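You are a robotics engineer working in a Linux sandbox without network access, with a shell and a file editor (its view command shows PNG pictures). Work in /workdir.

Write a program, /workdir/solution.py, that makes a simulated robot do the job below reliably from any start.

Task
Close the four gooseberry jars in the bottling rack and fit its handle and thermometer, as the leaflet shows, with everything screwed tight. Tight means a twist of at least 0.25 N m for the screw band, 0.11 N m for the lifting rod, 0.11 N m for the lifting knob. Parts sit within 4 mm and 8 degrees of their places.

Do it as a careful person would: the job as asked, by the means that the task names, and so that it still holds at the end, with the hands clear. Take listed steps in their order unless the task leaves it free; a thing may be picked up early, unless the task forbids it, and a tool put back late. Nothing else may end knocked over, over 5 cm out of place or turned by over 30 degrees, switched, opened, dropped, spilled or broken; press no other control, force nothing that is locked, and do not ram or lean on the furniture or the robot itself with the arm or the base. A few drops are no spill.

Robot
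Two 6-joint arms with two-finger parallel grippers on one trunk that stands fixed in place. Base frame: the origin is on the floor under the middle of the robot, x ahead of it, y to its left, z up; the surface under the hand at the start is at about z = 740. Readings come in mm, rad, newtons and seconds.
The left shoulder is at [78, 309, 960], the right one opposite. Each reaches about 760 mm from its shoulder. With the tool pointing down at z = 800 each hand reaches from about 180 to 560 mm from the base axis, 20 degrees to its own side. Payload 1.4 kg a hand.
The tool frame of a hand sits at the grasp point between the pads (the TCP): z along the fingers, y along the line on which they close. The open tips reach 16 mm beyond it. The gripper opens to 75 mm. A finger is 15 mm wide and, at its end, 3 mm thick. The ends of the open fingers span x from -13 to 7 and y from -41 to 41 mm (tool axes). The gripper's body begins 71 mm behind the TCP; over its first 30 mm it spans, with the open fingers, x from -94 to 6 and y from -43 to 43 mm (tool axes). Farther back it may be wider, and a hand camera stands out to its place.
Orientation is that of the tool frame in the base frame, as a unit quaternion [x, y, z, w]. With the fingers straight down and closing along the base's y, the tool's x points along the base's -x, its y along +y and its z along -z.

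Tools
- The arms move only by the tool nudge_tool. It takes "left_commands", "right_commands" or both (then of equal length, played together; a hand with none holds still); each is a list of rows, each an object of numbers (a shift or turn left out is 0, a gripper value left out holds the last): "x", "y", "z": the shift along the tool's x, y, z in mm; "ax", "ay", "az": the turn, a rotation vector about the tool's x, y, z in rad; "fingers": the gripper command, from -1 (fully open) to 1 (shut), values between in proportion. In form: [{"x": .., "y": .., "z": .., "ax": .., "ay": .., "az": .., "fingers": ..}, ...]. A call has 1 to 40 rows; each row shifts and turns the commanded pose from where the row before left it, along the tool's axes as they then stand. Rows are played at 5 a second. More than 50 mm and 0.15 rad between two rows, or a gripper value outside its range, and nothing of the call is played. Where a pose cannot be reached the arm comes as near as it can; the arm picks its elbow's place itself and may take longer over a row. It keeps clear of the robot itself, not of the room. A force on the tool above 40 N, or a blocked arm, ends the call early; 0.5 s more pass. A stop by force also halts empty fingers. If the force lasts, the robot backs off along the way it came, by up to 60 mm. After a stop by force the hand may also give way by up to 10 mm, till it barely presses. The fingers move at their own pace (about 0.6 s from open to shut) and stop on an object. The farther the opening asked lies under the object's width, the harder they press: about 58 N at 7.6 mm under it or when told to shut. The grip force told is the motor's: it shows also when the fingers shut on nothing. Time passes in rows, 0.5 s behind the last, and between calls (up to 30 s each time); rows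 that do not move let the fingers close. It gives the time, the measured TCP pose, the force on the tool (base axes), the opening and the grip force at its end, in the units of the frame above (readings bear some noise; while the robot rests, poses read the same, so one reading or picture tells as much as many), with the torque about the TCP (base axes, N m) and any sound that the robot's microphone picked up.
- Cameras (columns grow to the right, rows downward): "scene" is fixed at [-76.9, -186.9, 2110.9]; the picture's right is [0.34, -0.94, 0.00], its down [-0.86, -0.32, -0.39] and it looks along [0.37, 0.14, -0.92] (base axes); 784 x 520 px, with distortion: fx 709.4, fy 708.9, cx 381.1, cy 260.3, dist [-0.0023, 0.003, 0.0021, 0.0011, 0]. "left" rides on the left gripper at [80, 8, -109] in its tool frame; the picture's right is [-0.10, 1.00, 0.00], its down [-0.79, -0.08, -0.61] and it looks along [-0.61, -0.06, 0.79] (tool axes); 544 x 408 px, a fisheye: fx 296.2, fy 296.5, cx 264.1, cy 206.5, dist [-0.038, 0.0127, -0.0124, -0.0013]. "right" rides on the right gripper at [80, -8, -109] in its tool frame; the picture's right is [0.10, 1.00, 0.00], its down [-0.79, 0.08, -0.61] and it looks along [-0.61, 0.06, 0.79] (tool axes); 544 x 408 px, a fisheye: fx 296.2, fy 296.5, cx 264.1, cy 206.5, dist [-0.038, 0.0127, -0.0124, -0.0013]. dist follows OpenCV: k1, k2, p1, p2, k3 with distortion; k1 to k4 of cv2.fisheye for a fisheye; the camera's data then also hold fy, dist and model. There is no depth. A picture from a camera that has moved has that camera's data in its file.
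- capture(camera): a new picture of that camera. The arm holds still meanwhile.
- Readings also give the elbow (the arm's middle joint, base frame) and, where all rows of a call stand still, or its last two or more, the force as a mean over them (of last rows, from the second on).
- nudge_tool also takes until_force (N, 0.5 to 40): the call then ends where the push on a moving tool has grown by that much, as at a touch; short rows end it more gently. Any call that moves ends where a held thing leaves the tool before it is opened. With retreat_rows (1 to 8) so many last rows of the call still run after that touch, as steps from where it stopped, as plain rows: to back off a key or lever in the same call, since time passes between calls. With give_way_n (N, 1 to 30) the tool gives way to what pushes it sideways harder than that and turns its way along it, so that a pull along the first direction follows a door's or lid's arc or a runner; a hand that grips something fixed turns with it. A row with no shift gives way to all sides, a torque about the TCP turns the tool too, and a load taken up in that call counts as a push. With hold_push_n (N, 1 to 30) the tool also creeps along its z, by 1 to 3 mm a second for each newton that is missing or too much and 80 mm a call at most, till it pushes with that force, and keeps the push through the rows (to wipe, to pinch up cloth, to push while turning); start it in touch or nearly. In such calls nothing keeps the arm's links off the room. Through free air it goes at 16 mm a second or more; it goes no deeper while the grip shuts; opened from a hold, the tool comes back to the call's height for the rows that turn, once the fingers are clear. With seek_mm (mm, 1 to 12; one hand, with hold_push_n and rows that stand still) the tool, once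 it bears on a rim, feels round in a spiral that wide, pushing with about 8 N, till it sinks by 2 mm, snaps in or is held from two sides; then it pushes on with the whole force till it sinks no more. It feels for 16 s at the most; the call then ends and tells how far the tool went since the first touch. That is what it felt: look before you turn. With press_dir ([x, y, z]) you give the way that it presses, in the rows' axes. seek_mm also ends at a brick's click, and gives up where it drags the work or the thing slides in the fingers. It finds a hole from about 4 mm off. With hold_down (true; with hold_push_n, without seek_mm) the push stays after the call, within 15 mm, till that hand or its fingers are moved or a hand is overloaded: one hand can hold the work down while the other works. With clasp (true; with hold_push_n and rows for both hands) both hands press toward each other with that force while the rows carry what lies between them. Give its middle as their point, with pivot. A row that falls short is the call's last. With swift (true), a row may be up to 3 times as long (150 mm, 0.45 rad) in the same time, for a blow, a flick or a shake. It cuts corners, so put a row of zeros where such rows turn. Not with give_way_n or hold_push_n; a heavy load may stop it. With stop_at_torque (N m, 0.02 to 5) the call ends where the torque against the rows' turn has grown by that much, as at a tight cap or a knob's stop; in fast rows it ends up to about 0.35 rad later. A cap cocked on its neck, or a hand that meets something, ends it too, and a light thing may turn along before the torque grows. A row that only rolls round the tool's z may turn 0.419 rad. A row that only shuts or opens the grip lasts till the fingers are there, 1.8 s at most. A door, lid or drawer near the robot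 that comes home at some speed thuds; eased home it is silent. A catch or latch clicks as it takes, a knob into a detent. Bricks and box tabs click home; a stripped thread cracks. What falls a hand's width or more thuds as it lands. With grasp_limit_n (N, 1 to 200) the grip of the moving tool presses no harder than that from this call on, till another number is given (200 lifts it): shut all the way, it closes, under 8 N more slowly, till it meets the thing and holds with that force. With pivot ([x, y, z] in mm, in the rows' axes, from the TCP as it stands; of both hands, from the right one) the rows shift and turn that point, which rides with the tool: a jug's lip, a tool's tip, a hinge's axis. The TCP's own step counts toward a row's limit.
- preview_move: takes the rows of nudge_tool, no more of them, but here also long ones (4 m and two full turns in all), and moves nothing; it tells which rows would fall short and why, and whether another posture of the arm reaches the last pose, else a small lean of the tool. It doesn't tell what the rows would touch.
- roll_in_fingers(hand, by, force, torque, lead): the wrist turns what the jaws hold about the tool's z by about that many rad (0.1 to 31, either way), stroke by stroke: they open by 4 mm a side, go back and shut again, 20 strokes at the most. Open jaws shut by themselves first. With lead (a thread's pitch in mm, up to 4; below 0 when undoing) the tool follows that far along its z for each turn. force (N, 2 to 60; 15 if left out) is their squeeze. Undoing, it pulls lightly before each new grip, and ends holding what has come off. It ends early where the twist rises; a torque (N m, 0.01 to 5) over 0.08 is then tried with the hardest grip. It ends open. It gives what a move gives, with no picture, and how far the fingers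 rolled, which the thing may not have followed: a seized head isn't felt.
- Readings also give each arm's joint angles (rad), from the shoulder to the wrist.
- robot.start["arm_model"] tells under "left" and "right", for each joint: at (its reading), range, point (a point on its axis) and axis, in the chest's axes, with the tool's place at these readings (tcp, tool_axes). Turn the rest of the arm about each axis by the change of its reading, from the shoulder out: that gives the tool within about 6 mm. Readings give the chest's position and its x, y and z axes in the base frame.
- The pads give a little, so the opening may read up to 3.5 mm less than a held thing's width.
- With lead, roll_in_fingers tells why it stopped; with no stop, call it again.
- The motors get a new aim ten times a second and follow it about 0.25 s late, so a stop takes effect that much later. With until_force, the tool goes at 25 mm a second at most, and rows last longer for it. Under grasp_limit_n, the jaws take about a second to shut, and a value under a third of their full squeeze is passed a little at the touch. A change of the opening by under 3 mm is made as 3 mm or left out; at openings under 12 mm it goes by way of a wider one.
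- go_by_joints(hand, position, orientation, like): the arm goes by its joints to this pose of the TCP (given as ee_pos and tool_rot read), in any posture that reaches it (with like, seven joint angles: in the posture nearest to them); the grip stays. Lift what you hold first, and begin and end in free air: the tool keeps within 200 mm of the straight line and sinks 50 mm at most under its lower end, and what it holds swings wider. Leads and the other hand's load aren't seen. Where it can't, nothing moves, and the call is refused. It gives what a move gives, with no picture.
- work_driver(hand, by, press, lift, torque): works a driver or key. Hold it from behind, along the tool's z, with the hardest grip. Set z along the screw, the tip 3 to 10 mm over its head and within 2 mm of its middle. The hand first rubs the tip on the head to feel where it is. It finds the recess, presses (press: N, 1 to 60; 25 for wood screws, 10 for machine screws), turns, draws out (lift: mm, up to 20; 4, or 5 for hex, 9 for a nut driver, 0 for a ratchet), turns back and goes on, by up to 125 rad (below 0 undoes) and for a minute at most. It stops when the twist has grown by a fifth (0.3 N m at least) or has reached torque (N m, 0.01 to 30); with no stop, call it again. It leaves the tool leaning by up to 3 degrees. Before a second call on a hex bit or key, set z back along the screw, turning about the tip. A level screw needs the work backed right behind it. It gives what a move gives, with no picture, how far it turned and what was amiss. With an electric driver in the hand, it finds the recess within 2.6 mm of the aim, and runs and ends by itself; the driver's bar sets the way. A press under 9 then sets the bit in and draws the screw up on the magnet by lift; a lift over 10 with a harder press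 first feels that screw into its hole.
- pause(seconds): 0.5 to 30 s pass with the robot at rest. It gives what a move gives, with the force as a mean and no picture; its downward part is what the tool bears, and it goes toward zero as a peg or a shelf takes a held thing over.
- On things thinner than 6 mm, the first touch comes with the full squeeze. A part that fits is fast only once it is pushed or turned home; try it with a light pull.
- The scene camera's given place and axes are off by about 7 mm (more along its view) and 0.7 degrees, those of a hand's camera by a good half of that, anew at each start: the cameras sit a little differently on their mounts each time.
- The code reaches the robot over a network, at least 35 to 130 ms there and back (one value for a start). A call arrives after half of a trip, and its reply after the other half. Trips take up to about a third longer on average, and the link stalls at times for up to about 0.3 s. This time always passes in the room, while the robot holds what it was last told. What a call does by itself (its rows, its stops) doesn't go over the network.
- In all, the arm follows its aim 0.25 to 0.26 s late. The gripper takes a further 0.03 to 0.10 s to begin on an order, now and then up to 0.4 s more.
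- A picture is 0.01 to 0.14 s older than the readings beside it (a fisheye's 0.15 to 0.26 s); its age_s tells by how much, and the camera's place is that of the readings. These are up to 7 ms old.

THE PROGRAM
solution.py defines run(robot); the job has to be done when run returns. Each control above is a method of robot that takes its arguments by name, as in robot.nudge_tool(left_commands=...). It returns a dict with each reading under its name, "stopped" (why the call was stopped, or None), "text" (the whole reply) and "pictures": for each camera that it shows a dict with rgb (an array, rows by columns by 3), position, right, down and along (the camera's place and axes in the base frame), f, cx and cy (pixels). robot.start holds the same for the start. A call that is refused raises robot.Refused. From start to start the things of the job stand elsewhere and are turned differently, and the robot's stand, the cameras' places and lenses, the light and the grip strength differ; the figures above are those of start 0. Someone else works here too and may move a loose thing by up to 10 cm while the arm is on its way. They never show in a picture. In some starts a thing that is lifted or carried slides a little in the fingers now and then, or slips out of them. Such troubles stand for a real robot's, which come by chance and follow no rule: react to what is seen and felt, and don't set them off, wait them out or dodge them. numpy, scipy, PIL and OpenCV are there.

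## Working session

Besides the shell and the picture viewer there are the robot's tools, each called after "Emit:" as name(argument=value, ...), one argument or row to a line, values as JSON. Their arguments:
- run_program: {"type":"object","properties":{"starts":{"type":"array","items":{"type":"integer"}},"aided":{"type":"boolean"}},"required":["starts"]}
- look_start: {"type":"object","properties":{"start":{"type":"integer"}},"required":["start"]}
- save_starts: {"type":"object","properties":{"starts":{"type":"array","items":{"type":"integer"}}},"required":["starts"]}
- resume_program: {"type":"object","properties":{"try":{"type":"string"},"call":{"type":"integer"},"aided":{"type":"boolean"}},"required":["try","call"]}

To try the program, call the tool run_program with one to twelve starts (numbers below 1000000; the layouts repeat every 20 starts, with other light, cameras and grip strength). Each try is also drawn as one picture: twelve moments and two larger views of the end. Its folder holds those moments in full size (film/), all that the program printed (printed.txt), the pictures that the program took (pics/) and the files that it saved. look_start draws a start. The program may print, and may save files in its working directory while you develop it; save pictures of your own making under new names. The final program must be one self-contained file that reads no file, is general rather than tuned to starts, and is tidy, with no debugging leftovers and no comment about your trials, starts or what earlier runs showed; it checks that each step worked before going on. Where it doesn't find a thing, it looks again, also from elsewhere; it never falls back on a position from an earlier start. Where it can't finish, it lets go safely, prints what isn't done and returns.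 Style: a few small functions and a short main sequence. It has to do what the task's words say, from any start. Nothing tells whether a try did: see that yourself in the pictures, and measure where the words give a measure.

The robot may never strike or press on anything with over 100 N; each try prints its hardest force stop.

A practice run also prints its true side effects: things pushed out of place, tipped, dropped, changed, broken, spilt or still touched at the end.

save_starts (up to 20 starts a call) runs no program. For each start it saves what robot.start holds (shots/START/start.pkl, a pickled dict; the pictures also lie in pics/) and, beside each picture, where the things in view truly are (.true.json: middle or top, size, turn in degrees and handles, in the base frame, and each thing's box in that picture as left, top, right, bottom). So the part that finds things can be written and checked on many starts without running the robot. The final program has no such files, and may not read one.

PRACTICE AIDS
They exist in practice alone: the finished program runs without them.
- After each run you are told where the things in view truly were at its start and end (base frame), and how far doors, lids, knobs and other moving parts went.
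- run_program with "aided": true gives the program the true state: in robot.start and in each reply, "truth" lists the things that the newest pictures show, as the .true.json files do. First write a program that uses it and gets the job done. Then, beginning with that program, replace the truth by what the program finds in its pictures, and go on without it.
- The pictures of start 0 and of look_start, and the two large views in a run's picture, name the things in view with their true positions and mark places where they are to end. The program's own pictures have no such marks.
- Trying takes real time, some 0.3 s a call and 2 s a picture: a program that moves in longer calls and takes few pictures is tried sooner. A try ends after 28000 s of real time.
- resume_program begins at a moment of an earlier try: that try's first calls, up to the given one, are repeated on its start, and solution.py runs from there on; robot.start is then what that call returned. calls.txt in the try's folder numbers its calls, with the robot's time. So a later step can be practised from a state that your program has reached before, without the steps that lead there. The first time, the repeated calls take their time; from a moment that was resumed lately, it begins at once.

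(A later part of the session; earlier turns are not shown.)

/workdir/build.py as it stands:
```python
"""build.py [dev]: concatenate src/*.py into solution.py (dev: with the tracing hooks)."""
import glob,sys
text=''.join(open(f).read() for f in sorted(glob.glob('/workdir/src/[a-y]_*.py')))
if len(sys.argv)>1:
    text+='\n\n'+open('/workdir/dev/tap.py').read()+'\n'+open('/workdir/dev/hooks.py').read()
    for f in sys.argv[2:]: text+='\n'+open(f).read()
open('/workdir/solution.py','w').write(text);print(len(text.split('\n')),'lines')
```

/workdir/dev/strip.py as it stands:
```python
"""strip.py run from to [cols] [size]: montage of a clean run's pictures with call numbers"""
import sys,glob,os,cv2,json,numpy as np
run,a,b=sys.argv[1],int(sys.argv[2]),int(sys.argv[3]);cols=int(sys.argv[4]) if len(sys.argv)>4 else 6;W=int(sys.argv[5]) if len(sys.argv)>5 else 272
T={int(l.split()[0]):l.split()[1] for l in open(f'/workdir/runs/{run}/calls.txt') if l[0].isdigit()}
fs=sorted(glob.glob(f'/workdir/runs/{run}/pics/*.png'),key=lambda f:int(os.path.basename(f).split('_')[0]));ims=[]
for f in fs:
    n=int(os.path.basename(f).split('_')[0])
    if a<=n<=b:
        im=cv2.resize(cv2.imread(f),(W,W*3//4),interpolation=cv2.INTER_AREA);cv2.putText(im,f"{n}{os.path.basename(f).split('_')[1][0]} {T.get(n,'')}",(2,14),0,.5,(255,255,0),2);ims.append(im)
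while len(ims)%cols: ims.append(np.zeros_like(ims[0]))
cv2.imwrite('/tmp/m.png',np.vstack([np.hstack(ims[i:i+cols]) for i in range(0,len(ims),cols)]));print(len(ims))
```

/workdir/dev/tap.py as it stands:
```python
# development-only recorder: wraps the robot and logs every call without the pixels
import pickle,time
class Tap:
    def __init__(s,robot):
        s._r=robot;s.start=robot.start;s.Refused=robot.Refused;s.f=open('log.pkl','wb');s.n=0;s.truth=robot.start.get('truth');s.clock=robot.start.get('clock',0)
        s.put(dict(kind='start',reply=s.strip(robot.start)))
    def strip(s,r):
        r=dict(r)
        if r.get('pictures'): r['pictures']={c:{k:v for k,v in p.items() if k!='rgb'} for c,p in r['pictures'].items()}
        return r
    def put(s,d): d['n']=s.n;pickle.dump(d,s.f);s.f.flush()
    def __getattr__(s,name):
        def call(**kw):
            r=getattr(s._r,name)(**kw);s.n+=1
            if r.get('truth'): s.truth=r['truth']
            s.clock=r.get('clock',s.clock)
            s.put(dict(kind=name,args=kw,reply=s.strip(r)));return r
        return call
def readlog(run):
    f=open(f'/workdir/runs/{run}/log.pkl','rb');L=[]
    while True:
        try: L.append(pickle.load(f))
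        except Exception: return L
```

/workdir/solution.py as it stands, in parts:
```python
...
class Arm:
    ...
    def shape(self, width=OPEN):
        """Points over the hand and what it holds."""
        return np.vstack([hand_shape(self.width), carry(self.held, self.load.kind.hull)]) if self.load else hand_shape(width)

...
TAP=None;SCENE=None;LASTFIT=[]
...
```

Emit:
resume_program(
  try="071_start122",
  call=141,
)

```text
start 122: the program ran to its end; ended at 601 s after 154 calls; force stops 0; side effects: none; picture: runs/073_start122/film.png
truly, at the start (base frame, mm): bottling rack middle [492.0, -180.0, 765.0], turned -99.0 degrees; gooseberry jar middle [388.0, -350.0, 786.0], turned -111.0 degrees; rubber ring middle [385.0, -15.0, 764.0], turned -90.0 degrees; glass lid middle [512.0, 145.0, 761.0], turned 94.0 degrees; gooseberry jar middle [370.0, -576.0, 776.0], turned -171.0 degrees; rubber ring middle [460.0, -15.0, 764.0], turned -90.0 degrees; glass lid middle [460.0, 60.0, 761.0], turned -90.0 degrees; gooseberry jar middle [594.0, -266.0, 766.0], turned -89.0 degrees; rubber ring middle [535.0, -15.0, 764.0], turned -90.0 degrees; glass lid middle [535.0, 60.0, 761.0], turned -90.0 degrees; gooseberry jar middle [569.0, -549.0, 776.0], turned 118.0 degrees; rubber ring middle [610.0, -15.0, 764.0], turned -90.0 degrees; glass lid middle [532.0, 222.0, 751.0], turned 162.0 degrees; bottling thermometer middle [610.0, 135.0, 821.0], turned -90.0 degrees; screw band middle [385.0, -480.0, 760.0], turned -87.0 degrees; screw band middle [465.0, -476.0, 760.0], turned -87.0 degrees
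truly, at the end (base frame, mm): bottling rack middle [492.0, -180.0, 765.0], turned -99.0 degrees; gooseberry jar middle [531.0, -234.0, 784.0], turned -98.0 degrees; rubber ring middle [385.0, -15.0, 764.0], turned -90.0 degrees; glass lid middle [512.0, 145.0, 761.0], turned 94.0 degrees; gooseberry jar middle [546.0, -142.0, 784.0], turned -99.0 degrees; rubber ring middle [460.0, -15.0, 764.0], turned -90.0 degrees; glass lid middle [460.0, 60.0, 761.0], turned -90.0 degrees; gooseberry jar middle [439.0, -220.0, 784.0], turned 81.0 degrees; rubber ring middle [535.0, -15.0, 764.0], turned -90.0 degrees; glass lid middle [535.0, 60.0, 761.0], turned -90.0 degrees; gooseberry jar middle [569.0, -549.0, 776.0], turned 118.0 degrees; rubber ring middle [610.0, -15.0, 764.0], turned -90.0 degrees; glass lid middle [532.0, 222.0, 751.0], turned 162.0 degrees; bottling thermometer middle [610.0, 135.0, 821.0], turned -90.0 degrees; screw band middle [385.0, -480.0, 760.0], turned -87.0 degrees; screw band middle [465.0, -476.0, 760.0], turned -87.0 degrees
```

```bash
cd /workdir && python build.py; d=$(ls -dt runs/*/ | head -1); echo $d; cut -c1-190 $d/trace.txt | head -90
```

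```text
2210 lines
runs/073_start122/
   6   305   RACK found [0. 0. 0.][0. 0. 0.] [np.float64(0.43), np.float64(0.94), np.float64(0.28), np.float64(0.25)]
   6   305 == jar cpu 2
  10   328 inspect FAIL jar [ 580. -300.  768.] [0.23, array([ 556.9, -330.6,  780.8]), 109] 
  10   328 >>> Trying again: the jar is not where it was.
  44   369 STOCK jar(528,391,126)
  49   407 inspect FAIL jar [528.5 390.9 777.8] [0.02, array([488.2, 385. , 788.2]), 93] 
  49   407 >>> Trying again: the jar is not where it was.
  81   443 STOCK jar(578,-312,106)
  85   480 inspect jar r [ 557.1 -333.4  781.4] lean 105.9 yaw 18 moved [-1.7  0.2  3.7] score 0.26 elbow 1.16 1.07 
  85   480   leg r hold 3 cost 9.4 to [ 314.2 -265.8  778. ]
  87   489   refine [-0.4 -0.   0.2][-0.2  0.1 -0.1] score 0.17 share 0.28 
  87   489   refine [-0.2  0.3 -0. ][-0.  0. -0.] score 0.18 share 0.29 
  92   495   at r pitch 120 [-0.7 -0.2 -0.8][-0.1  0.3  0.2] F [ 1.6 -0.4  0.2]
  93   496   grip w 53.6
  94   496   load w 53.6 pad [ 1.4  0.  12.4] [0. 0. 0.][0. 0. 0.] share 0.29 
  98   503   load w 53.4 pad [ 1.4  0.  12.4] [0. 0. 0.][0. 0. 0.] share 0.29 
 101   507    press -5 from [-0.9 -1.7  5.7] to [-0.2 -1.8 -5.6] F [-0.2  0.2 -2.2] w 53.4
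 102   508    press -10 from [-0.2 -1.8 -5.6] to [ 0.3 -0.9 -6.5] F [ 0.2 -1.   1.9] w 53.2
 105   511   PUT DOWN jar [ 335.7 -245.5  771.5] lean 90
 109   518 inspect jar r [ 312.9 -263.5  769.8] lean 89.8 yaw 15 moved [-1.8  3.4 -1.6] score 0.34 elbow 2.21 1.98 
 109   518   leg r hold 1 cost 3.7 to [ 480. -380.  750.]
 111   538   refine [-0.2  0.4 -0.5][ 0.1 -0.3 -0.9] score 0.10 share 0.35 
 111   538   refine [-0.  -0.2  0.1][-1.3  1.2 -0.6] score 0.12 share 0.30 
 111   538   refine [ 0.3 -0.1 -0. ][-0.  0.  0.] score 0.12 share 0.25 
 115   543   at r pitch 65 [-0.1  0.4  0.6][ 0.3  0.1 -0.3] F [-0.7  0.5  1.3]
 116   545   grip w 41.8
 117   545   load w 41.8 pad [ 1.4  0.  11. ] [0. 0. 0.][0. 0. 0.] share 0.25 
 121   554   load w 41.8 pad [ 1.4  0.  11. ] [0. 0. 0.][0. 0. 0.] share 0.25 
 124   558    press -5 from [-1.4  0.3  6.7] to [ 5.2 -0.5  5.3] F [-2.5  0.9  3. ] w 41.6
 127   561   PUT DOWN jar [ 486.8 -380.9  785.8] lean 3
 131   570 inspect jar r [ 482.7 -378.6  750.4] lean 0.0 yaw -30 moved [-4.1  2.3 -5.4] score 0.28 elbow 1.40 1.39 
 131   570   leg r hold 0 cost 0.1 to [ 437.2 -216.6  748. ]
 133   575   refine [ 0.1 -0.1  0.2][0. 0. 0.] score 0.32 share 0.37 
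 133   575   refine [ 0.1 -0.2 -0.1][ 0.  0. -0.] score 0.33 share 0.37 
 138   581   at r pitch 0 [-0.8 -0.5 -0.1][-0.2  0.2 -0.1] F [-2.1  0.8 -0.4]
 139   583   grip w 51.8
 140   583   load w 51.8 pad [ 0.8  0.  10.6] [0. 0. 0.][0. 0. 0.] share 0.37 
 144   587   load w 51.8 pad [ 0.8  0.  10.6] [0. 0. 0.][0. 0. 0.] share 0.37 
 144   587   rack [-0.1  0.8  0.8][0.  0.  0.1] share 0.81 count 82
 144   587   aim [ 436.7 -216.7  750.3] [-0.5 -0.1  2.3] share 0.92
 148   592    press 12 from [-1.  -0.  23.3] to [ 1.   0.3 12.3] F [-0.4 -0.1 -1. ] w 51.8
 149   594    press -3 from [ 1.   0.3 12.3] to [ 2.   1.  -0.1] F [ 2.1 -0.6  1.5] w 51.8
 153   598   seated 0.29 [ 0.3 -0.1 -0. ] 
 153   598 >>> All done.
 154   601 end cpu 117
```

```bash
cd /workdir && python build.py && grep -c "TAP\|trace.txt\|pickle" solution.py; python /tmp/unused.py | tail -1; rm -rf /tmp/src_074; cp -r src /tmp/src_074; cp solution.py /tmp/solution_074.py
```

```text
2210 lines
0
max line 142 prints 5 open( 0
```

Emit:
run_program(
  starts=[130,131,132,133,134,135,136,137,142,147],
)

```text
start 130: the program ran to its end; ended at 2220 s after 1139 calls; force stops 0; side effects: none; picture: runs/074_start130/film.png
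truly, at the start (base frame, mm): bottling rack middle [448.0, -35.0, 765.0], turned -93.0 degrees; gooseberry jar middle [310.0, -426.0, 776.0], turned 86.0 degrees; rubber ring middle [335.0, 135.0, 764.0], turned -90.0 degrees; glass lid middle [605.0, 44.0, 751.0], turned -141.0 degrees; gooseberry jar middle [607.0, -75.0, 776.0], turned 99.0 degrees; rubber ring middle [410.0, 135.0, 764.0], turned -90.0 degrees; glass lid middle [410.0, 210.0, 761.0], turned -90.0 degrees; gooseberry jar middle [490.0, -237.0, 786.0], turned -70.0 degrees; rubber ring middle [485.0, 135.0, 764.0], turned -90.0 degrees; glass lid middle [485.0, 210.0, 761.0], turned -90.0 degrees; gooseberry jar middle [618.0, -181.0, 782.0], turned 113.0 degrees; rubber ring middle [560.0, 135.0, 764.0], turned -90.0 degrees; glass lid middle [620.0, 347.0, 751.0], turned 117.0 degrees; bottling thermometer middle [560.0, 285.0, 821.0], turned -90.0 degrees; screw band middle [397.0, -206.0, 760.0], turned -24.0 degrees; screw band middle [410.0, -333.0, 760.0], turned -90.0 degrees
truly, at the end (base frame, mm): bottling rack middle [448.0, -35.0, 765.0], turned -93.0 degrees; gooseberry jar middle [497.0, 9.0, 784.0], turned 144.0 degrees; rubber ring middle [492.0, -86.0, 820.0], turned -58.0 degrees; glass lid middle [403.0, 12.0, 824.0], turned -151.0 degrees; gooseberry jar middle [398.0, -80.0, 784.0], turned 83.0 degrees; rubber ring middle [498.0, 9.0, 820.0], turned -81.0 degrees; glass lid middle [498.0, 9.0, 824.0], turned -79.0 degrees; gooseberry jar middle [492.0, -85.0, 784.0], turned -35.0 degrees; rubber ring middle [397.0, -80.0, 820.0], turned 160.0 degrees; glass lid middle [493.0, -85.0, 824.0], turned -125.0 degrees; gooseberry jar middle [403.0, 13.0, 784.0], turned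 149.0 degrees; rubber ring middle [404.0, 12.0, 820.0], turned -150.0 degrees; glass lid middle [397.0, -81.0, 824.0], turned 72.0 degrees; bottling thermometer middle [524.0, -40.0, 819.0], turned -131.0 degrees; screw band middle [398.0, -80.0, 817.0], turned 158.0 degrees; screw band middle [403.0, 13.0, 817.0], turned 139.0 degrees
Trying again: the fingers did not get the ring.
All done.

start 131: the program ran to its end; ended at 2378 s after 1463 calls; force stops 0; side effects: br lid3 on the floor; picture: runs/074_start131/film.png
truly, at the start (base frame, mm): bottling rack middle [516.0, -75.0, 765.0], turned -84.0 degrees; gooseberry jar middle [664.0, -138.0, 776.0], turned 0.0 degrees; rubber ring middle [391.0, 108.0, 764.0], turned -84.0 degrees; glass lid middle [395.0, 329.0, 751.0], turned -74.0 degrees; gooseberry jar middle [349.0, -415.0, 786.0], turned 10.0 degrees; rubber ring middle [466.0, 117.0, 764.0], turned -84.0 degrees; glass lid middle [457.0, 191.0, 761.0], turned -84.0 degrees; gooseberry jar middle [391.0, -284.0, 786.0], turned 24.0 degrees; rubber ring middle [540.0, 125.0, 764.0], turned -84.0 degrees; glass lid middle [532.0, 200.0, 761.0], turned -84.0 degrees; gooseberry jar middle [353.0, -164.0, 776.0], turned -18.0 degrees; rubber ring middle [615.0, 134.0, 764.0], turned -84.0 degrees; glass lid middle [339.0, 221.0, 761.0], turned -84.0 degrees; bottling thermometer middle [598.0, 283.0, 821.0], turned -84.0 degrees; screw band middle [639.0, -458.0, 750.0], turned 16.0 degrees; screw band middle [457.0, -397.0, 760.0], turned -85.0 degrees
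truly, at the end (base frame, mm): bottling rack middle [516.0, -75.0, 765.0], turned -84.0 degrees; gooseberry jar middle [465.0, -33.0, 784.0], turned -24.0 degrees; rubber ring middle [568.0, -117.0, 820.0], turned -24.0 degrees; glass lid middle [558.0, -23.0, 824.0], turned -120.0 degrees; gooseberry jar middle [557.0, -23.0, 784.0], turned 37.0 degrees; rubber ring middle [558.0, -23.0, 820.0], turned -108.0 degrees; glass lid middle [568.0, -117.0, 824.0], turned -115.0 degrees; gooseberry jar middle [568.0, -117.0, 784.0], turned 36.0 degrees; rubber ring middle [474.0, -126.0, 820.0], turned -86.0 degrees; glass lid middle [475.0, -125.0, 824.0], turned -130.0 degrees; gooseberry jar middle [474.0, -126.0, 784.0], turned -26.0 degrees; rubber ring middle [464.0, -33.0, 820.0], turned -101.0 degrees; bottling thermometer middle [599.0, 283.0, 821.0], turned -83.0 degrees; screw band middle [639.0, -458.0, 750.0], turned 16.0 degrees; screw band middle [457.0, -397.0, 760.0], turned -85.0 degrees; screw band middle [537.0, -391.0, 760.0], turned -85.0 degrees
Trying again: the right hand was stopped on its way.
Trying again: the ring is not where it was.
Trying again: the ring is no longer under the hand.
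Trying again: the right hand was stopped on its way.
Trying again: the lid is not where it was.
Trying again: the lid is not where it was.
Trying again: the lid is not where it was.
Trying again: the lid is not where it was.
Trying again: the lid is not where it was.
Trying again: no lid is to be seen.
Trying again: the lid is not where it was.
Trying again: the lid is not where it was.
Trying again: no lid is to be seen.
Trying again: the lid is not where it was.
Trying again: the lid is not where it was.
Trying again: no lid is to be seen.
Trying again: the lid is not where it was.
Trying again: the lid is not where it was.
Trying again: no lid is to be seen.
Trying again: the lid is not where it was.
Trying again: the lid is not where it was.
Trying again: the lid is not where it was.
Trying again: the lid is not where it was.
Trying again: no lid is to be seen.
Trying again: the lid is not where it was.
Trying again: the lid is not where it was.
Trying again: the lid is not where it was.
Not finished: a lid could not be fitted. Still to be fitted: 1 x lid, 4 x band, 1 x thermometer, 1 x rod, 1 x knob

start 132: the program ran to its end; ended at 2115 s after 1159 calls; force stops 0; side effects: none; picture: runs/074_start132/film.png
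truly, at the start (base frame, mm): bottling rack middle [424.0, -96.0, 765.0], turned -89.0 degrees; gooseberry jar middle [249.0, -369.0, 786.0], turned 12.0 degrees; rubber ring middle [282.0, 134.0, 764.0], turned -94.0 degrees; glass lid middle [275.0, 256.0, 761.0], turned 145.0 degrees; gooseberry jar middle [247.0, -203.0, 781.0], turned 97.0 degrees; rubber ring middle [357.0, 129.0, 764.0], turned -94.0 degrees; glass lid middle [362.0, 204.0, 761.0], turned -94.0 degrees; gooseberry jar middle [326.0, -276.0, 786.0], turned 9.0 degrees; rubber ring middle [432.0, 124.0, 764.0], turned -94.0 degrees; glass lid middle [437.0, 199.0, 761.0], turned -94.0 degrees; gooseberry jar middle [571.0, -312.0, 782.0], turned 2.0 degrees; rubber ring middle [507.0, 119.0, 764.0], turned -94.0 degrees; glass lid middle [438.0, 293.0, 761.0], turned 151.0 degrees; bottling thermometer middle [517.0, 268.0, 821.0], turned -94.0 degrees; screw band middle [272.0, -129.0, 750.0], turned 27.0 degrees; screw band middle [354.0, -377.0, 760.0], turned -93.0 degrees
truly, at the end (base frame, mm): bottling rack middle [424.0, -96.0, 765.0], turned -89.0 degrees; gooseberry jar middle [471.0, -49.0, 784.0], turned 30.0 degrees; rubber ring middle [472.0, -142.0, 820.0], turned -141.0 degrees; glass lid middle [472.0, -143.0, 824.0], turned 91.0 degrees; gooseberry jar middle [377.0, -143.0, 784.0], turned 89.0 degrees; rubber ring middle [471.0, -48.0, 820.0], turned -68.0 degrees; glass lid middle [376.0, -143.0, 824.0], turned -141.0 degrees; gooseberry jar middle [472.0, -142.0, 784.0], turned 28.0 degrees; rubber ring middle [376.0, -143.0, 820.0], turned -178.0 degrees; glass lid middle [471.0, -49.0, 824.0], turned -122.0 degrees; gooseberry jar middle [377.0, -49.0, 784.0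], turned 88.0 degrees; rubber ring middle [377.0, -49.0, 820.0], turned -160.0 degrees; glass lid middle [377.0, -49.0, 824.0], turned 42.0 degrees; bottling thermometer middle [500.0, -95.0, 819.0], turned -130.0 degrees; screw band middle [377.0, -49.0, 817.0], turned -178.0 degrees; screw band middle [377.0, -143.0, 817.0], turned 114.0 degrees
Trying again: the fingers did not get the ring.
Trying again: the fingers did not get the ring.
Trying again: the right hand was stopped on its way.
All done.

start 133: the program ran to its end; ended at 2176 s after 1179 calls; force stops 0; side effects: none; picture: runs/074_start133/film.png
truly, at the start (base frame, mm): bottling rack middle [458.0, -62.0, 765.0], turned -90.0 degrees; gooseberry jar middle [375.0, -257.0, 786.0], turned -99.0 degrees; rubber ring middle [335.0, 135.0, 764.0], turned -90.0 degrees; glass lid middle [281.0, 301.0, 752.0], turned -100.0 degrees; gooseberry jar middle [584.0, -226.0, 786.0], turned -9.0 degrees; rubber ring middle [410.0, 135.0, 764.0], turned -90.0 degrees; glass lid middle [410.0, 210.0, 761.0], turned -90.0 degrees; gooseberry jar middle [604.0, -128.0, 776.0], turned 164.0 degrees; rubber ring middle [485.0, 135.0, 764.0], turned -90.0 degrees; glass lid middle [485.0, 210.0, 761.0], turned -90.0 degrees; gooseberry jar middle [299.0, -162.0, 776.0], turned 87.0 degrees; rubber ring middle [560.0, 135.0, 764.0], turned -90.0 degrees; glass lid middle [500.0, 377.0, 751.0], turned -165.0 degrees; bottling thermometer middle [560.0, 285.0, 821.0], turned -90.0 degrees; screw band middle [386.0, -421.0, 750.0], turned 176.0 degrees; screw band middle [410.0, -333.0, 760.0], turned -90.0 degrees
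truly, at the end (base frame, mm): bottling rack middle [457.0, -62.0, 765.0], turned -91.0 degrees; gooseberry jar middle [503.0, -110.0, 784.0], turned -30.0 degrees; rubber ring middle [504.0, -14.0, 820.0], turned -111.0 degrees; glass lid middle [412.0, -15.0, 824.0], turned -152.0 degrees; gooseberry jar middle [505.0, -14.0, 784.0], turned 29.0 degrees; rubber ring middle [502.0, -110.0, 820.0], turned -120.0 degrees; glass lid middle [410.0, -110.0, 824.0], turned -145.0 degrees; gooseberry jar middle [411.0, -15.0, 784.0], turned -153.0 degrees; rubber ring middle [410.0, -109.0, 820.0], turned -149.0 degrees; glass lid middle [504.0, -14.0, 824.0], turned -121.0 degrees; gooseberry jar middle [410.0, -109.0, 784.0], turned 27.0 degrees; rubber ring middle [411.0, -15.0, 820.0], turned 174.0 degrees; glass lid middle [503.0, -110.0, 824.0], turned 145.0 degrees; bottling thermometer middle [534.0, -63.0, 819.0], turned -128.0 degrees; screw band middle [505.0, -14.0, 817.0], turned 42.0 degrees; screw band middle [411.0, -15.0, 817.0], turned 125.0 degrees
Trying again: the fingers did not get the ring.
Trying again: the lid is not where it was.
All done.

start 134: the program ran to its end; ended at 2089 s after 1249 calls; force stops 0; side effects: none; picture: runs/074_start134/film.png
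truly, at the start (base frame, mm): bottling rack middle [536.0, -171.0, 765.0], turned -87.0 degrees; gooseberry jar middle [419.0, -378.0, 786.0], turned -46.0 degrees; rubber ring middle [385.0, -15.0, 764.0], turned -90.0 degrees; glass lid middle [390.0, 192.0, 755.0], turned 163.0 degrees; gooseberry jar middle [370.0, -186.0, 776.0], turned -176.0 degrees; rubber ring middle [460.0, -15.0, 764.0], turned -90.0 degrees; glass lid middle [460.0, 60.0, 761.0], turned -90.0 degrees; gooseberry jar middle [552.0, -407.0, 786.0], turned 178.0 degrees; rubber ring middle [535.0, -15.0, 764.0], turned -90.0 degrees; glass lid middle [535.0, 60.0, 761.0], turned -90.0 degrees; gooseberry jar middle [636.0, -351.0, 786.0], turned -45.0 degrees; rubber ring middle [610.0, -15.0, 764.0], turned -90.0 degrees; glass lid middle [513.0, 213.0, 751.0], turned 94.0 degrees; bottling thermometer middle [610.0, 135.0, 821.0], turned -90.0 degrees; screw band middle [376.0, -544.0, 757.0], turned -152.0 degrees; screw band middle [460.0, -483.0, 760.0], turned -90.0 degrees
truly, at the end (base frame, mm): bottling rack middle [535.0, -171.0, 765.0], turned -87.0 degrees; gooseberry jar middle [580.0, -121.0, 784.0], turned -29.0 degrees; glass lid middle [491.0, -220.0, 824.0], turned 116.0 degrees; gooseberry jar middle [491.0, -221.0, 784.0], turned 152.0 degrees; rubber ring middle [580.0, -121.0, 820.0], turned -121.0 degrees; glass lid middle [581.0, -121.0, 824.0], turned -76.0 degrees; gooseberry jar middle [585.0, -215.0, 784.0], turned -147.0 degrees; glass lid middle [585.0, -214.0, 824.0], turned -117.0 degrees; gooseberry jar middle [486.0, -127.0, 784.0], turned -29.0 degrees; rubber ring middle [486.0, -127.0, 820.0], turned -118.0 degrees; glass lid middle [486.0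, -127.0, 824.0], turned 64.0 degrees; bottling thermometer middle [612.0, -168.0, 819.0], turned -110.0 degrees; screw band middle [585.0, -215.0, 817.0], turned 87.0 degrees; screw band middle [491.0, -221.0, 817.0], turned 121.0 degrees; screw band middle [580.0, -121.0, 817.0], turned 116.0 degrees; screw band middle [486.0, -127.0, 817.0], turned 118.0 degrees
Trying again: the fingers did not get the lid.
Trying again: the fingers did not get the lid.
Trying again: the fingers did not get the lid.
Trying again: the fingers did not get the lid.
Trying again: the lid does not seem to sit right.
All done.

start 135: the program ran to its end; ended at 2213 s after 1240 calls; force stops 0; side effects: none; picture: runs/074_start135/film.png
truly, at the start (base frame, mm): bottling rack middle [519.0, 62.0, 765.0], turned -101.0 degrees; gooseberry jar middle [451.0, -124.0, 786.0], turned -41.0 degrees; rubber ring middle [384.0, 254.0, 764.0], turned -87.0 degrees; glass lid middle [394.0, 378.0, 761.0], turned -4.0 degrees; gooseberry jar middle [558.0, -155.0, 786.0], turned 107.0 degrees; rubber ring middle [459.0, 258.0, 764.0], turned -87.0 degrees; glass lid middle [455.0, 333.0, 761.0], turned -87.0 degrees; gooseberry jar middle [646.0, -73.0, 783.0], turned 177.0 degrees; rubber ring middle [534.0, 262.0, 764.0], turned -87.0 degrees; glass lid middle [530.0, 337.0, 761.0], turned -87.0 degrees; gooseberry jar middle [549.0, -314.0, 776.0], turned 133.0 degrees; rubber ring middle [609.0, 265.0, 764.0], turned -87.0 degrees; glass lid middle [662.0, 363.0, 752.0], turned -76.0 degrees; bottling thermometer middle [602.0, 415.0, 821.0], turned -87.0 degrees; screw band middle [360.0, -308.0, 756.0], turned 165.0 degrees; screw band middle [463.0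, -239.0, 760.0], turned -86.0 degrees
truly, at the end (base frame, mm): bottling rack middle [519.0, 62.0, 765.0], turned -101.0 degrees; gooseberry jar middle [575.0, 100.0, 784.0], turned 16.0 degrees; rubber ring middle [558.0, 6.0, 820.0], turned -137.0 degrees; glass lid middle [466.0, 24.0, 824.0], turned -62.0 degrees; gooseberry jar middle [464.0, 24.0, 784.0], turned 136.0 degrees; glass lid middle [575.0, 100.0, 824.0], turned -118.0 degrees; gooseberry jar middle [482.0, 116.0, 784.0], turned 139.0 degrees; rubber ring middle [464.0, 24.0, 820.0], turned -100.0 degrees; glass lid middle [558.0, 6.0, 824.0], turned -120.0 degrees; gooseberry jar middle [557.0, 6.0, 784.0], turned -161.0 degrees; rubber ring middle [482.0, 115.0, 820.0], turned -137.0 degrees; glass lid middle [483.0, 115.0, 824.0], turned -132.0 degrees; bottling thermometer middle [594.0, 48.0, 819.0], turned -125.0 degrees; screw band middle [464.0, 24.0, 817.0], turned 39.0 degrees; screw band middle [557.0, 6.0, 817.0], turned 102.0 degrees; screw band middle [575.0, 100.0, 817.0], turned 130.0 degrees
Trying again: the jar is not where it was.
Trying again: the left hand has met something on its way down.
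Trying again: the left hand has met something on its way down.
All done.

start 136: the program ran to its end; ended at 2496 s after 1494 calls; force stops 0; side effects: none; picture: runs/074_start136/film.png
truly, at the start (base frame, mm): bottling rack middle [511.0, -197.0, 765.0], turned -88.0 degrees; gooseberry jar middle [446.0, -582.0, 776.0], turned -54.0 degrees; rubber ring middle [385.0, -15.0, 764.0], turned -90.0 degrees; glass lid middle [651.0, -148.0, 751.0], turned -98.0 degrees; gooseberry jar middle [481.0, -355.0, 786.0], turned -84.0 degrees; rubber ring middle [460.0, -15.0, 764.0], turned -90.0 degrees; glass lid middle [460.0, 60.0, 761.0], turned -90.0 degrees; gooseberry jar middle [693.0, -376.0, 776.0], turned 173.0 degrees; rubber ring middle [535.0, -15.0, 764.0], turned -90.0 degrees; glass lid middle [535.0, 60.0, 761.0], turned -90.0 degrees; gooseberry jar middle [361.0, -211.0, 776.0], turned 135.0 degrees; rubber ring middle [610.0, -15.0, 764.0], turned -90.0 degrees; glass lid middle [603.0, 216.0, 751.0], turned -144.0 degrees; bottling thermometer middle [610.0, 135.0, 821.0], turned -90.0 degrees; screw band middle [679.0, -554.0, 750.0], turned -19.0 degrees; screw band middle [460.0, -483.0, 760.0], turned -90.0 degrees
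truly, at the end (base frame, mm): bottling rack middle [511.0, -197.0, 765.0], turned -88.0 degrees; gooseberry jar middle [466.0, -246.0, 784.0], turned -32.0 degrees; rubber ring middle [558.0, -243.0, 820.0], turned -161.0 degrees; glass lid middle [465.0, -247.0, 824.0], turned -114.0 degrees; gooseberry jar middle [559.0, -242.0, 784.0], turned -28.0 degrees; glass lid middle [555.0, -147.0, 824.0], turned -166.0 degrees; gooseberry jar middle [463.0, -152.0, 784.0], turned 152.0 degrees; rubber ring middle [465.0, -246.0, 820.0], turned -158.0 degrees; glass lid middle [558.0, -242.0, 824.0], turned -118.0 degrees; gooseberry jar middle [556.0, -148.0, 784.0], turned 153.0 degrees; rubber ring middle [459.0, -154.0, 821.0], turned -107.0 degrees; glass lid middle [462.0, -153.0, 826.0], turned -179.0 degrees; bottling thermometer middle [611.0, 137.0, 821.0], turned -90.0 degrees; screw band middle [471.0, -150.0, 827.0], turned 42.0 degrees; screw band middle [559.0, -242.0, 817.0], turned 107.0 degrees; screw band middle [556.0, -148.0, 817.0], turned 111.0 degrees
Trying again: the band does not seem to sit right.
Trying again: the band is not where it was.
Trying again: the band is not where it was.
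Trying again: the band is not where it was.
Trying again: the band is not where it was.
Trying again: the band is not where it was.
Trying again: the band is not where it was.
Trying again: the band is not where it was.
Trying again: the band is not where it was.
Trying again: the band is not where it was.
Trying again: the band is not where it was.
Trying again: the band is not where it was.
Trying again: the band is not where it was.
Trying again: no band is to be seen.
Trying again: the band is not where it was.
Trying again: the band is not where it was.
Trying again: the band is not where it was.
Trying again: the band is not where it was.
Trying again: the band is not where it was.
Trying again: the band is not where it was.
Not finished: a band could not be fitted. Still to be fitted: 1 x band, 1 x thermometer, 1 x rod, 1 x knob

start 137: the program ran to its end; ended at 2119 s after 1213 calls; force stops 0; side effects: none; picture: runs/074_start137/film.png
truly, at the start (base frame, mm): bottling rack middle [394.0, 22.0, 765.0], turned -89.0 degrees; gooseberry jar middle [256.0, -375.0, 776.0], turned 160.0 degrees; rubber ring middle [285.0, 185.0, 764.0], turned -90.0 degrees; glass lid middle [251.0, 1.0, 751.0], turned 3.0 degrees; gooseberry jar middle [551.0, -88.0, 776.0], turned -90.0 degrees; rubber ring middle [360.0, 185.0, 764.0], turned -90.0 degrees; glass lid middle [360.0, 260.0, 761.0], turned -90.0 degrees; gooseberry jar middle [601.0, -336.0, 776.0], turned -56.0 degrees; rubber ring middle [435.0, 185.0, 764.0], turned -90.0 degrees; glass lid middle [435.0, 260.0, 761.0], turned -90.0 degrees; gooseberry jar middle [491.0, -365.0, 776.0], turned 117.0 degrees; rubber ring middle [510.0, 185.0, 764.0], turned -90.0 degrees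; glass lid middle [601.0, 374.0, 751.0], turned 52.0 degrees; bottling thermometer middle [510.0, 335.0, 821.0], turned -90.0 degrees; screw band middle [273.0, -118.0, 756.0], turned -115.0 degrees; screw band middle [360.0, -283.0, 760.0], turned -90.0 degrees
truly, at the end (base frame, mm): bottling rack middle [394.0, 22.0, 765.0], turned -89.0 degrees; gooseberry jar middle [347.0, -25.0, 784.0], turned -149.0 degrees; rubber ring middle [347.0, 67.0, 820.0], turned -135.0 degrees; glass lid middle [441.0, -23.0, 824.0], turned -28.0 degrees; gooseberry jar middle [440.0, 71.0, 784.0], turned -29.0 degrees; rubber ring middle [347.0, -25.0, 820.0], turned -151.0 degrees; glass lid middle [347.0, -26.0, 824.0], turned -108.0 degrees; gooseberry jar middle [346.0, 67.0, 784.0], turned -30.0 degrees; rubber ring middle [441.0, -24.0, 820.0], turned -122.0 degrees; glass lid middle [440.0, 72.0, 824.0], turned -110.0 degrees; gooseberry jar middle [441.0, -24.0, 784.0], turned -150.0 degrees; rubber ring middle [440.0, 71.0, 820.0], turned -85.0 degrees; glass lid middle [347.0, 67.0, 824.0], turned 17.0 degrees; bottling thermometer middle [471.0, 23.0, 819.0], turned -126.0 degrees; screw band middle [440.0, 71.0, 817.0], turned 33.0 degrees; screw band middle [441.0, -24.0, 817.0], turned 109.0 degrees
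Trying again: the jar is not where it was.
Trying again: the right hand was stopped on its way.
Trying again: the jar is not where it was.
Trying again: the fingers did not get the jar.
All done.

start 142: the program ran to its end; ended at 2160 s after 1212 calls; force stops 0; side effects: none; picture: runs/074_start142/film.png
truly, at the start (base frame, mm): bottling rack middle [492.0, -180.0, 765.0], turned -99.0 degrees; gooseberry jar middle [388.0, -350.0, 786.0], turned -111.0 degrees; rubber ring middle [385.0, -15.0, 764.0], turned -90.0 degrees; glass lid middle [512.0, 145.0, 761.0], turned 94.0 degrees; gooseberry jar middle [370.0, -576.0, 776.0], turned -171.0 degrees; rubber ring middle [460.0, -15.0, 764.0], turned -90.0 degrees; glass lid middle [460.0, 60.0, 761.0], turned -90.0 degrees; gooseberry jar middle [594.0, -266.0, 766.0], turned -89.0 degrees; rubber ring middle [535.0, -15.0, 764.0], turned -90.0 degrees; glass lid middle [535.0, 60.0, 761.0], turned -90.0 degrees; gooseberry jar middle [569.0, -549.0, 776.0], turned 118.0 degrees; rubber ring middle [610.0, -15.0, 764.0], turned -90.0 degrees; glass lid middle [532.0, 222.0, 751.0], turned 162.0 degrees; bottling thermometer middle [610.0, 135.0, 821.0], turned -90.0 degrees; screw band middle [385.0, -480.0, 760.0], turned -87.0 degrees; screw band middle [465.0, -476.0, 760.0], turned -87.0 degrees
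truly, at the end (base frame, mm): bottling rack middle [492.0, -180.0, 765.0], turned -99.0 degrees; gooseberry jar middle [545.0, -141.0, 784.0], turned -41.0 degrees; glass lid middle [453.0, -128.0, 824.0], turned -28.0 degrees; gooseberry jar middle [439.0, -220.0, 784.0], turned -161.0 degrees; rubber ring middle [546.0, -141.0, 820.0], turned -91.0 degrees; glass lid middle [530.0, -233.0, 824.0], turned -167.0 degrees; gooseberry jar middle [532.0, -233.0, 784.0], turned 19.0 degrees; rubber ring middle [439.0, -220.0, 820.0], turned -140.0 degrees; glass lid middle [546.0, -141.0, 824.0], turned -108.0 degrees; gooseberry jar middle [453.0, -127.0, 784.0], turned -160.0 degrees; rubber ring middle [454.0, -127.0, 820.0], turned -16.0 degrees; glass lid middle [439.0, -220.0, 824.0], turned 111.0 degrees; bottling thermometer middle [567.0, -192.0, 819.0], turned -114.0 degrees; screw band middle [439.0, -220.0, 817.0], turned 115.0 degrees; screw band middle [532.0, -233.0, 817.0], turned 118.0 degrees; screw band middle [545.0, -141.0, 817.0], turned 114.0 degrees
Trying again: the fingers did not get the ring.
Trying again: the left hand cannot reach [ 462. -126.  868.].
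Trying again: the fingers did not get the thermometer.
All done.

start 147: the program ran to its end; ended at 2329 s after 1351 calls; force stops 0; side effects: none; picture: runs/074_start147/film.png
truly, at the start (base frame, mm): bottling rack middle [509.0, 61.0, 765.0], turned -86.0 degrees; gooseberry jar middle [380.0, -137.0, 786.0], turned -82.0 degrees; rubber ring middle [385.0, 235.0, 764.0], turned -90.0 degrees; glass lid middle [652.0, 317.0, 761.0], turned -133.0 degrees; gooseberry jar middle [510.0, -36.0, 773.0], turned -1.0 degrees; rubber ring middle [460.0, 235.0, 764.0], turned -90.0 degrees; glass lid middle [460.0, 310.0, 761.0], turned -90.0 degrees; gooseberry jar middle [716.0, -142.0, 776.0], turned 46.0 degrees; rubber ring middle [535.0, 235.0, 764.0], turned -90.0 degrees; glass lid middle [535.0, 310.0, 761.0], turned -90.0 degrees; gooseberry jar middle [620.0, -137.0, 786.0], turned -90.0 degrees; rubber ring middle [610.0, 235.0, 764.0], turned -90.0 degrees; glass lid middle [671.0, 459.0, 751.0], turned 66.0 degrees; bottling thermometer middle [610.0, 385.0, 821.0], turned -90.0 degrees; screw band middle [359.0, -11.0, 750.0], turned 42.0 degrees; screw band middle [460.0, -233.0, 760.0], turned -90.0 degrees
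truly, at the end (base frame, mm): bottling rack middle [509.0, 61.0, 765.0], turned -86.0 degrees; gooseberry jar middle [553.0, 112.0, 784.0], turned -85.0 degrees; rubber ring middle [560.0, 19.0, 820.0], turned -118.0 degrees; glass lid middle [466.0, 9.0, 824.0], turned 170.0 degrees; gooseberry jar middle [560.0, 18.0, 784.0], turned -147.0 degrees; glass lid middle [554.0, 112.0, 824.0], turned -111.0 degrees; gooseberry jar middle [465.0, 10.0, 784.0], turned 94.0 degrees; rubber ring middle [466.0, 9.0, 820.0], turned -150.0 degrees; glass lid middle [559.0, 19.0, 824.0], turned -132.0 degrees; gooseberry jar middle [458.0, 104.0, 784.0], turned -28.0 degrees; rubber ring middle [459.0, 104.0, 820.0], turned -170.0 degrees; glass lid middle [460.0, 103.0, 824.0], turned 34.0 degrees; bottling thermometer middle [585.0, 67.0, 819.0], turned -127.0 degrees; screw band middle [560.0, 18.0, 817.0], turned -126.0 degrees; screw band middle [465.0, 10.0, 817.0], turned 106.0 degrees; screw band middle [553.0, 112.0, 817.0], turned 102.0 degrees
Trying again: the left hand was stopped on its way.
Trying again: the jar is not where it was.
Trying again: the jar is not where it was.
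Trying again: no jar is to be seen.
All done.
```

```bash
cd /workdir && cmp solution.py runs/074_start130/solution.py && echo same_as_run; ls runs/074_start130/film | tr '\n' ' '; cat > /tmp/b.py <<'EOF'
import cv2,glob,numpy as np,os
ims=[]
for s in (130,132,133,134,135,137,142,147,136,131):
    f=sorted(x for x in glob.glob(f'/workdir/runs/074_start{s}/film/*.png')+glob.glob(f'/workdir/runs/074_start{s}/film/*.jpg'))
    f=[x for x in f if cv2.imread(x).shape[1]>700][-1]
    im=cv2.imread(f);b=im.astype(int);m=((b[...,0]-b[...,2]>35)&(b[...,0]-b[...,1]>20)).astype(np.uint8)
    d=cv2.blur(m.astype(np.float32),(71,71));y,x=np.unravel_index(d.argmax(),d.shape)
    c=cv2.getRectSubPix(im,(170,170),(float(x),float(y)-10));c=cv2.resize(c,(380,380),interpolation=cv2.INTER_CUBIC)
    cv2.putText(c,f'{s} {os.path.basename(f)}',(3,16),0,.55,(0,0,255),2);ims.append(c)
cv2.imwrite('/tmp/ends.png',np.vstack([np.hstack(ims[:5]),np.hstack(ims[5:])]))
EOF
python /tmp/b.py; for s in 131 136; do grep -n "" runs/074_start$s/calls.txt | grep pause | head -12 | tr '\n' ' '; echo; done; grep -n "#" solution.py | grep -v "# -----" | cut -c1-170
```

```text
same_as_run
00_0s.png 01_58s.png 02_97s.png 03_199s.png 04_347s.png 05_540s.png 06_752s.png 07_1045s.png 08_1289s.png 09_1588s.png 10_1885s.png 11_2220s.png 219:219 408.9 s pause 558:558 986.1 s pause 
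805:805 1319.7 s pause 807:807 1322.0 s pause 
121:STRAIGHT, BENT = 0.48, 0.87  # the elbow's limit, and the angle under which the hand swings on after a move
123:# A chain's errors: joint offsets, the camera's seat, the joints' give under weight, a shift of the whole.
379:# Slices of a finger: z, the x of its slanted edge, its thickness. Its straight edge is at x = 6.
1197:SEARCHES = {  # where to look, how many places to try, and the limits of the tint there
1302:# A ring is pinched by its wall. Its puck fills its hole, so there one fingertip goes under the overhang and lifts it.
1306:HOLDS = {  # the first one serves to fit the part
1703:    if base.kind is TUBE:  # it is seen from afar and from the side
1707:        doubt = 1 if base.kind is JAR else 2  # glass shows only faintly
1839:    inward = unit((thing.place - arm.pose[:3, 3]) * [1, 1, 0])  # that way a scooped ring's far side comes free of the puck
1959:        goal = shifted(goal, -0.7 * goal[:3, 1])  # the side away from the fingers has to drop past the lip by itself
Traceback (most recent call last):
  File "/tmp/b.py", line 5, in <module>
    f=[x for x in f if cv2.imread(x).shape[1]>700][-1]
      ~~~~~~~~~~~~~~~~~~~~~~~~~~~~~~~~~~~~~~~~~~~~^^^^
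IndexError: list index out of range
```

View /tmp/ends.png

```text
The path /tmp/ends.png does not exist. Please provide a valid path.
```

View /workdir/runs/074_start136/film.png

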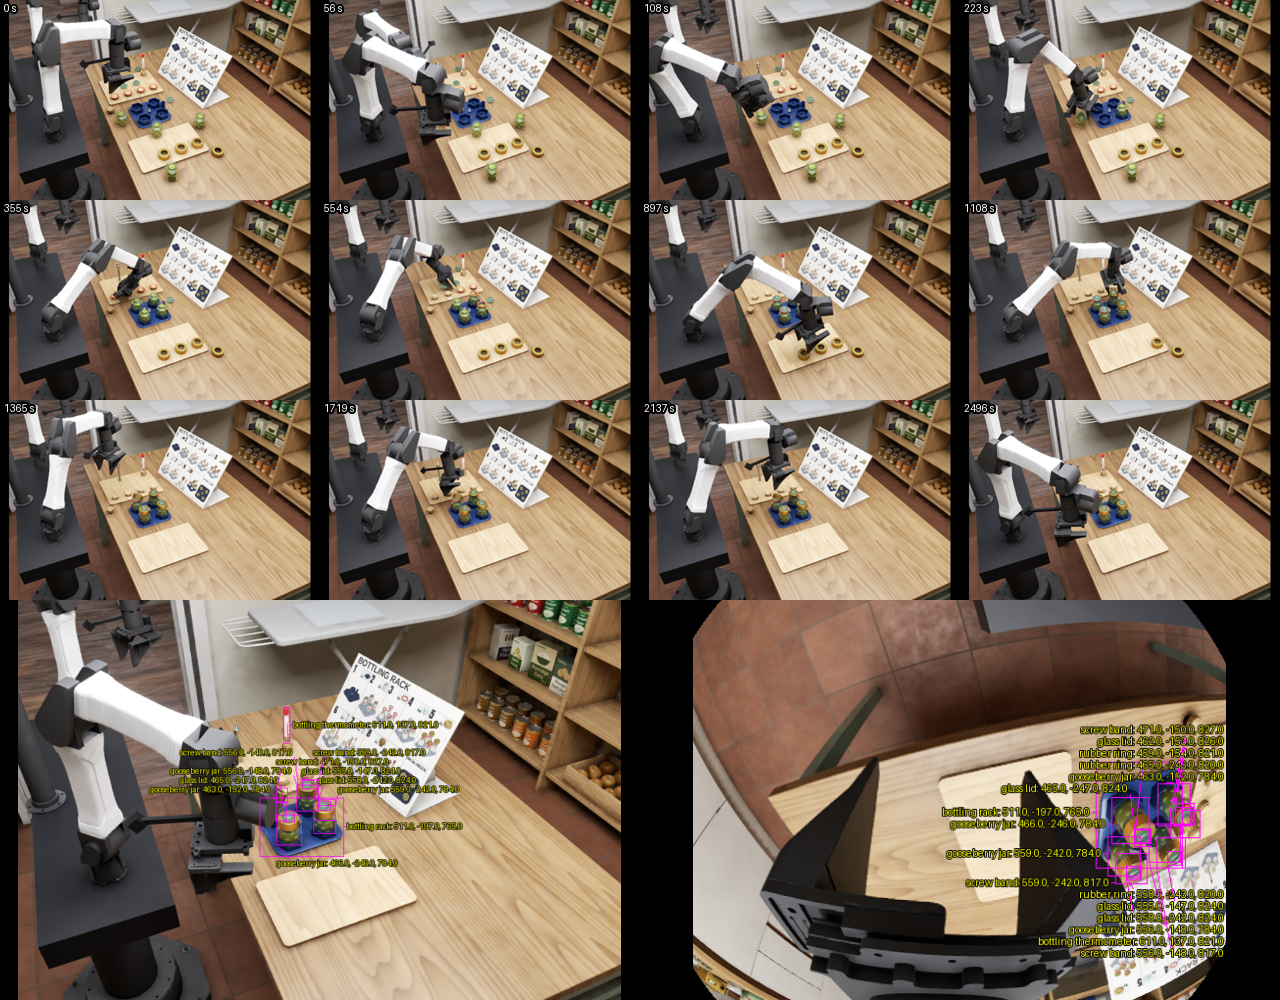

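```bash
cd /workdir && sed -i 's/    f=\[x for x in f if cv2.imread(x).shape\[1\]>700\]\[-1\]/    f=f[-1]/; s/(71,71)/(45,45)/; s/(170,170)/(130,130)/' /tmp/b.py && python /tmp/b.py; python - <<'EOF'
import glob,os
for s in (131,):
    L=[l.split() for l in open(f'/workdir/runs/074_start{s}/calls.txt') if l[0].isdigit()]
    k=sum(l[3]=='capture' for l in L[:558]);F=sorted((f for f in glob.glob(f'/workdir/runs/074_start{s}/pics/*.png') if not os.path.basename(f).startswith('000')),key=lambda f:int(os.path.basename(f).split('_')[0]))
    a,b=[int(os.path.basename(F[i]).split('_')[0]) for i in (k-4,k+3)];os.system(f'python /workdir/dev/strip.py 074_start{s} {a} {b} 4 380')
EOF
```

```text
8
```

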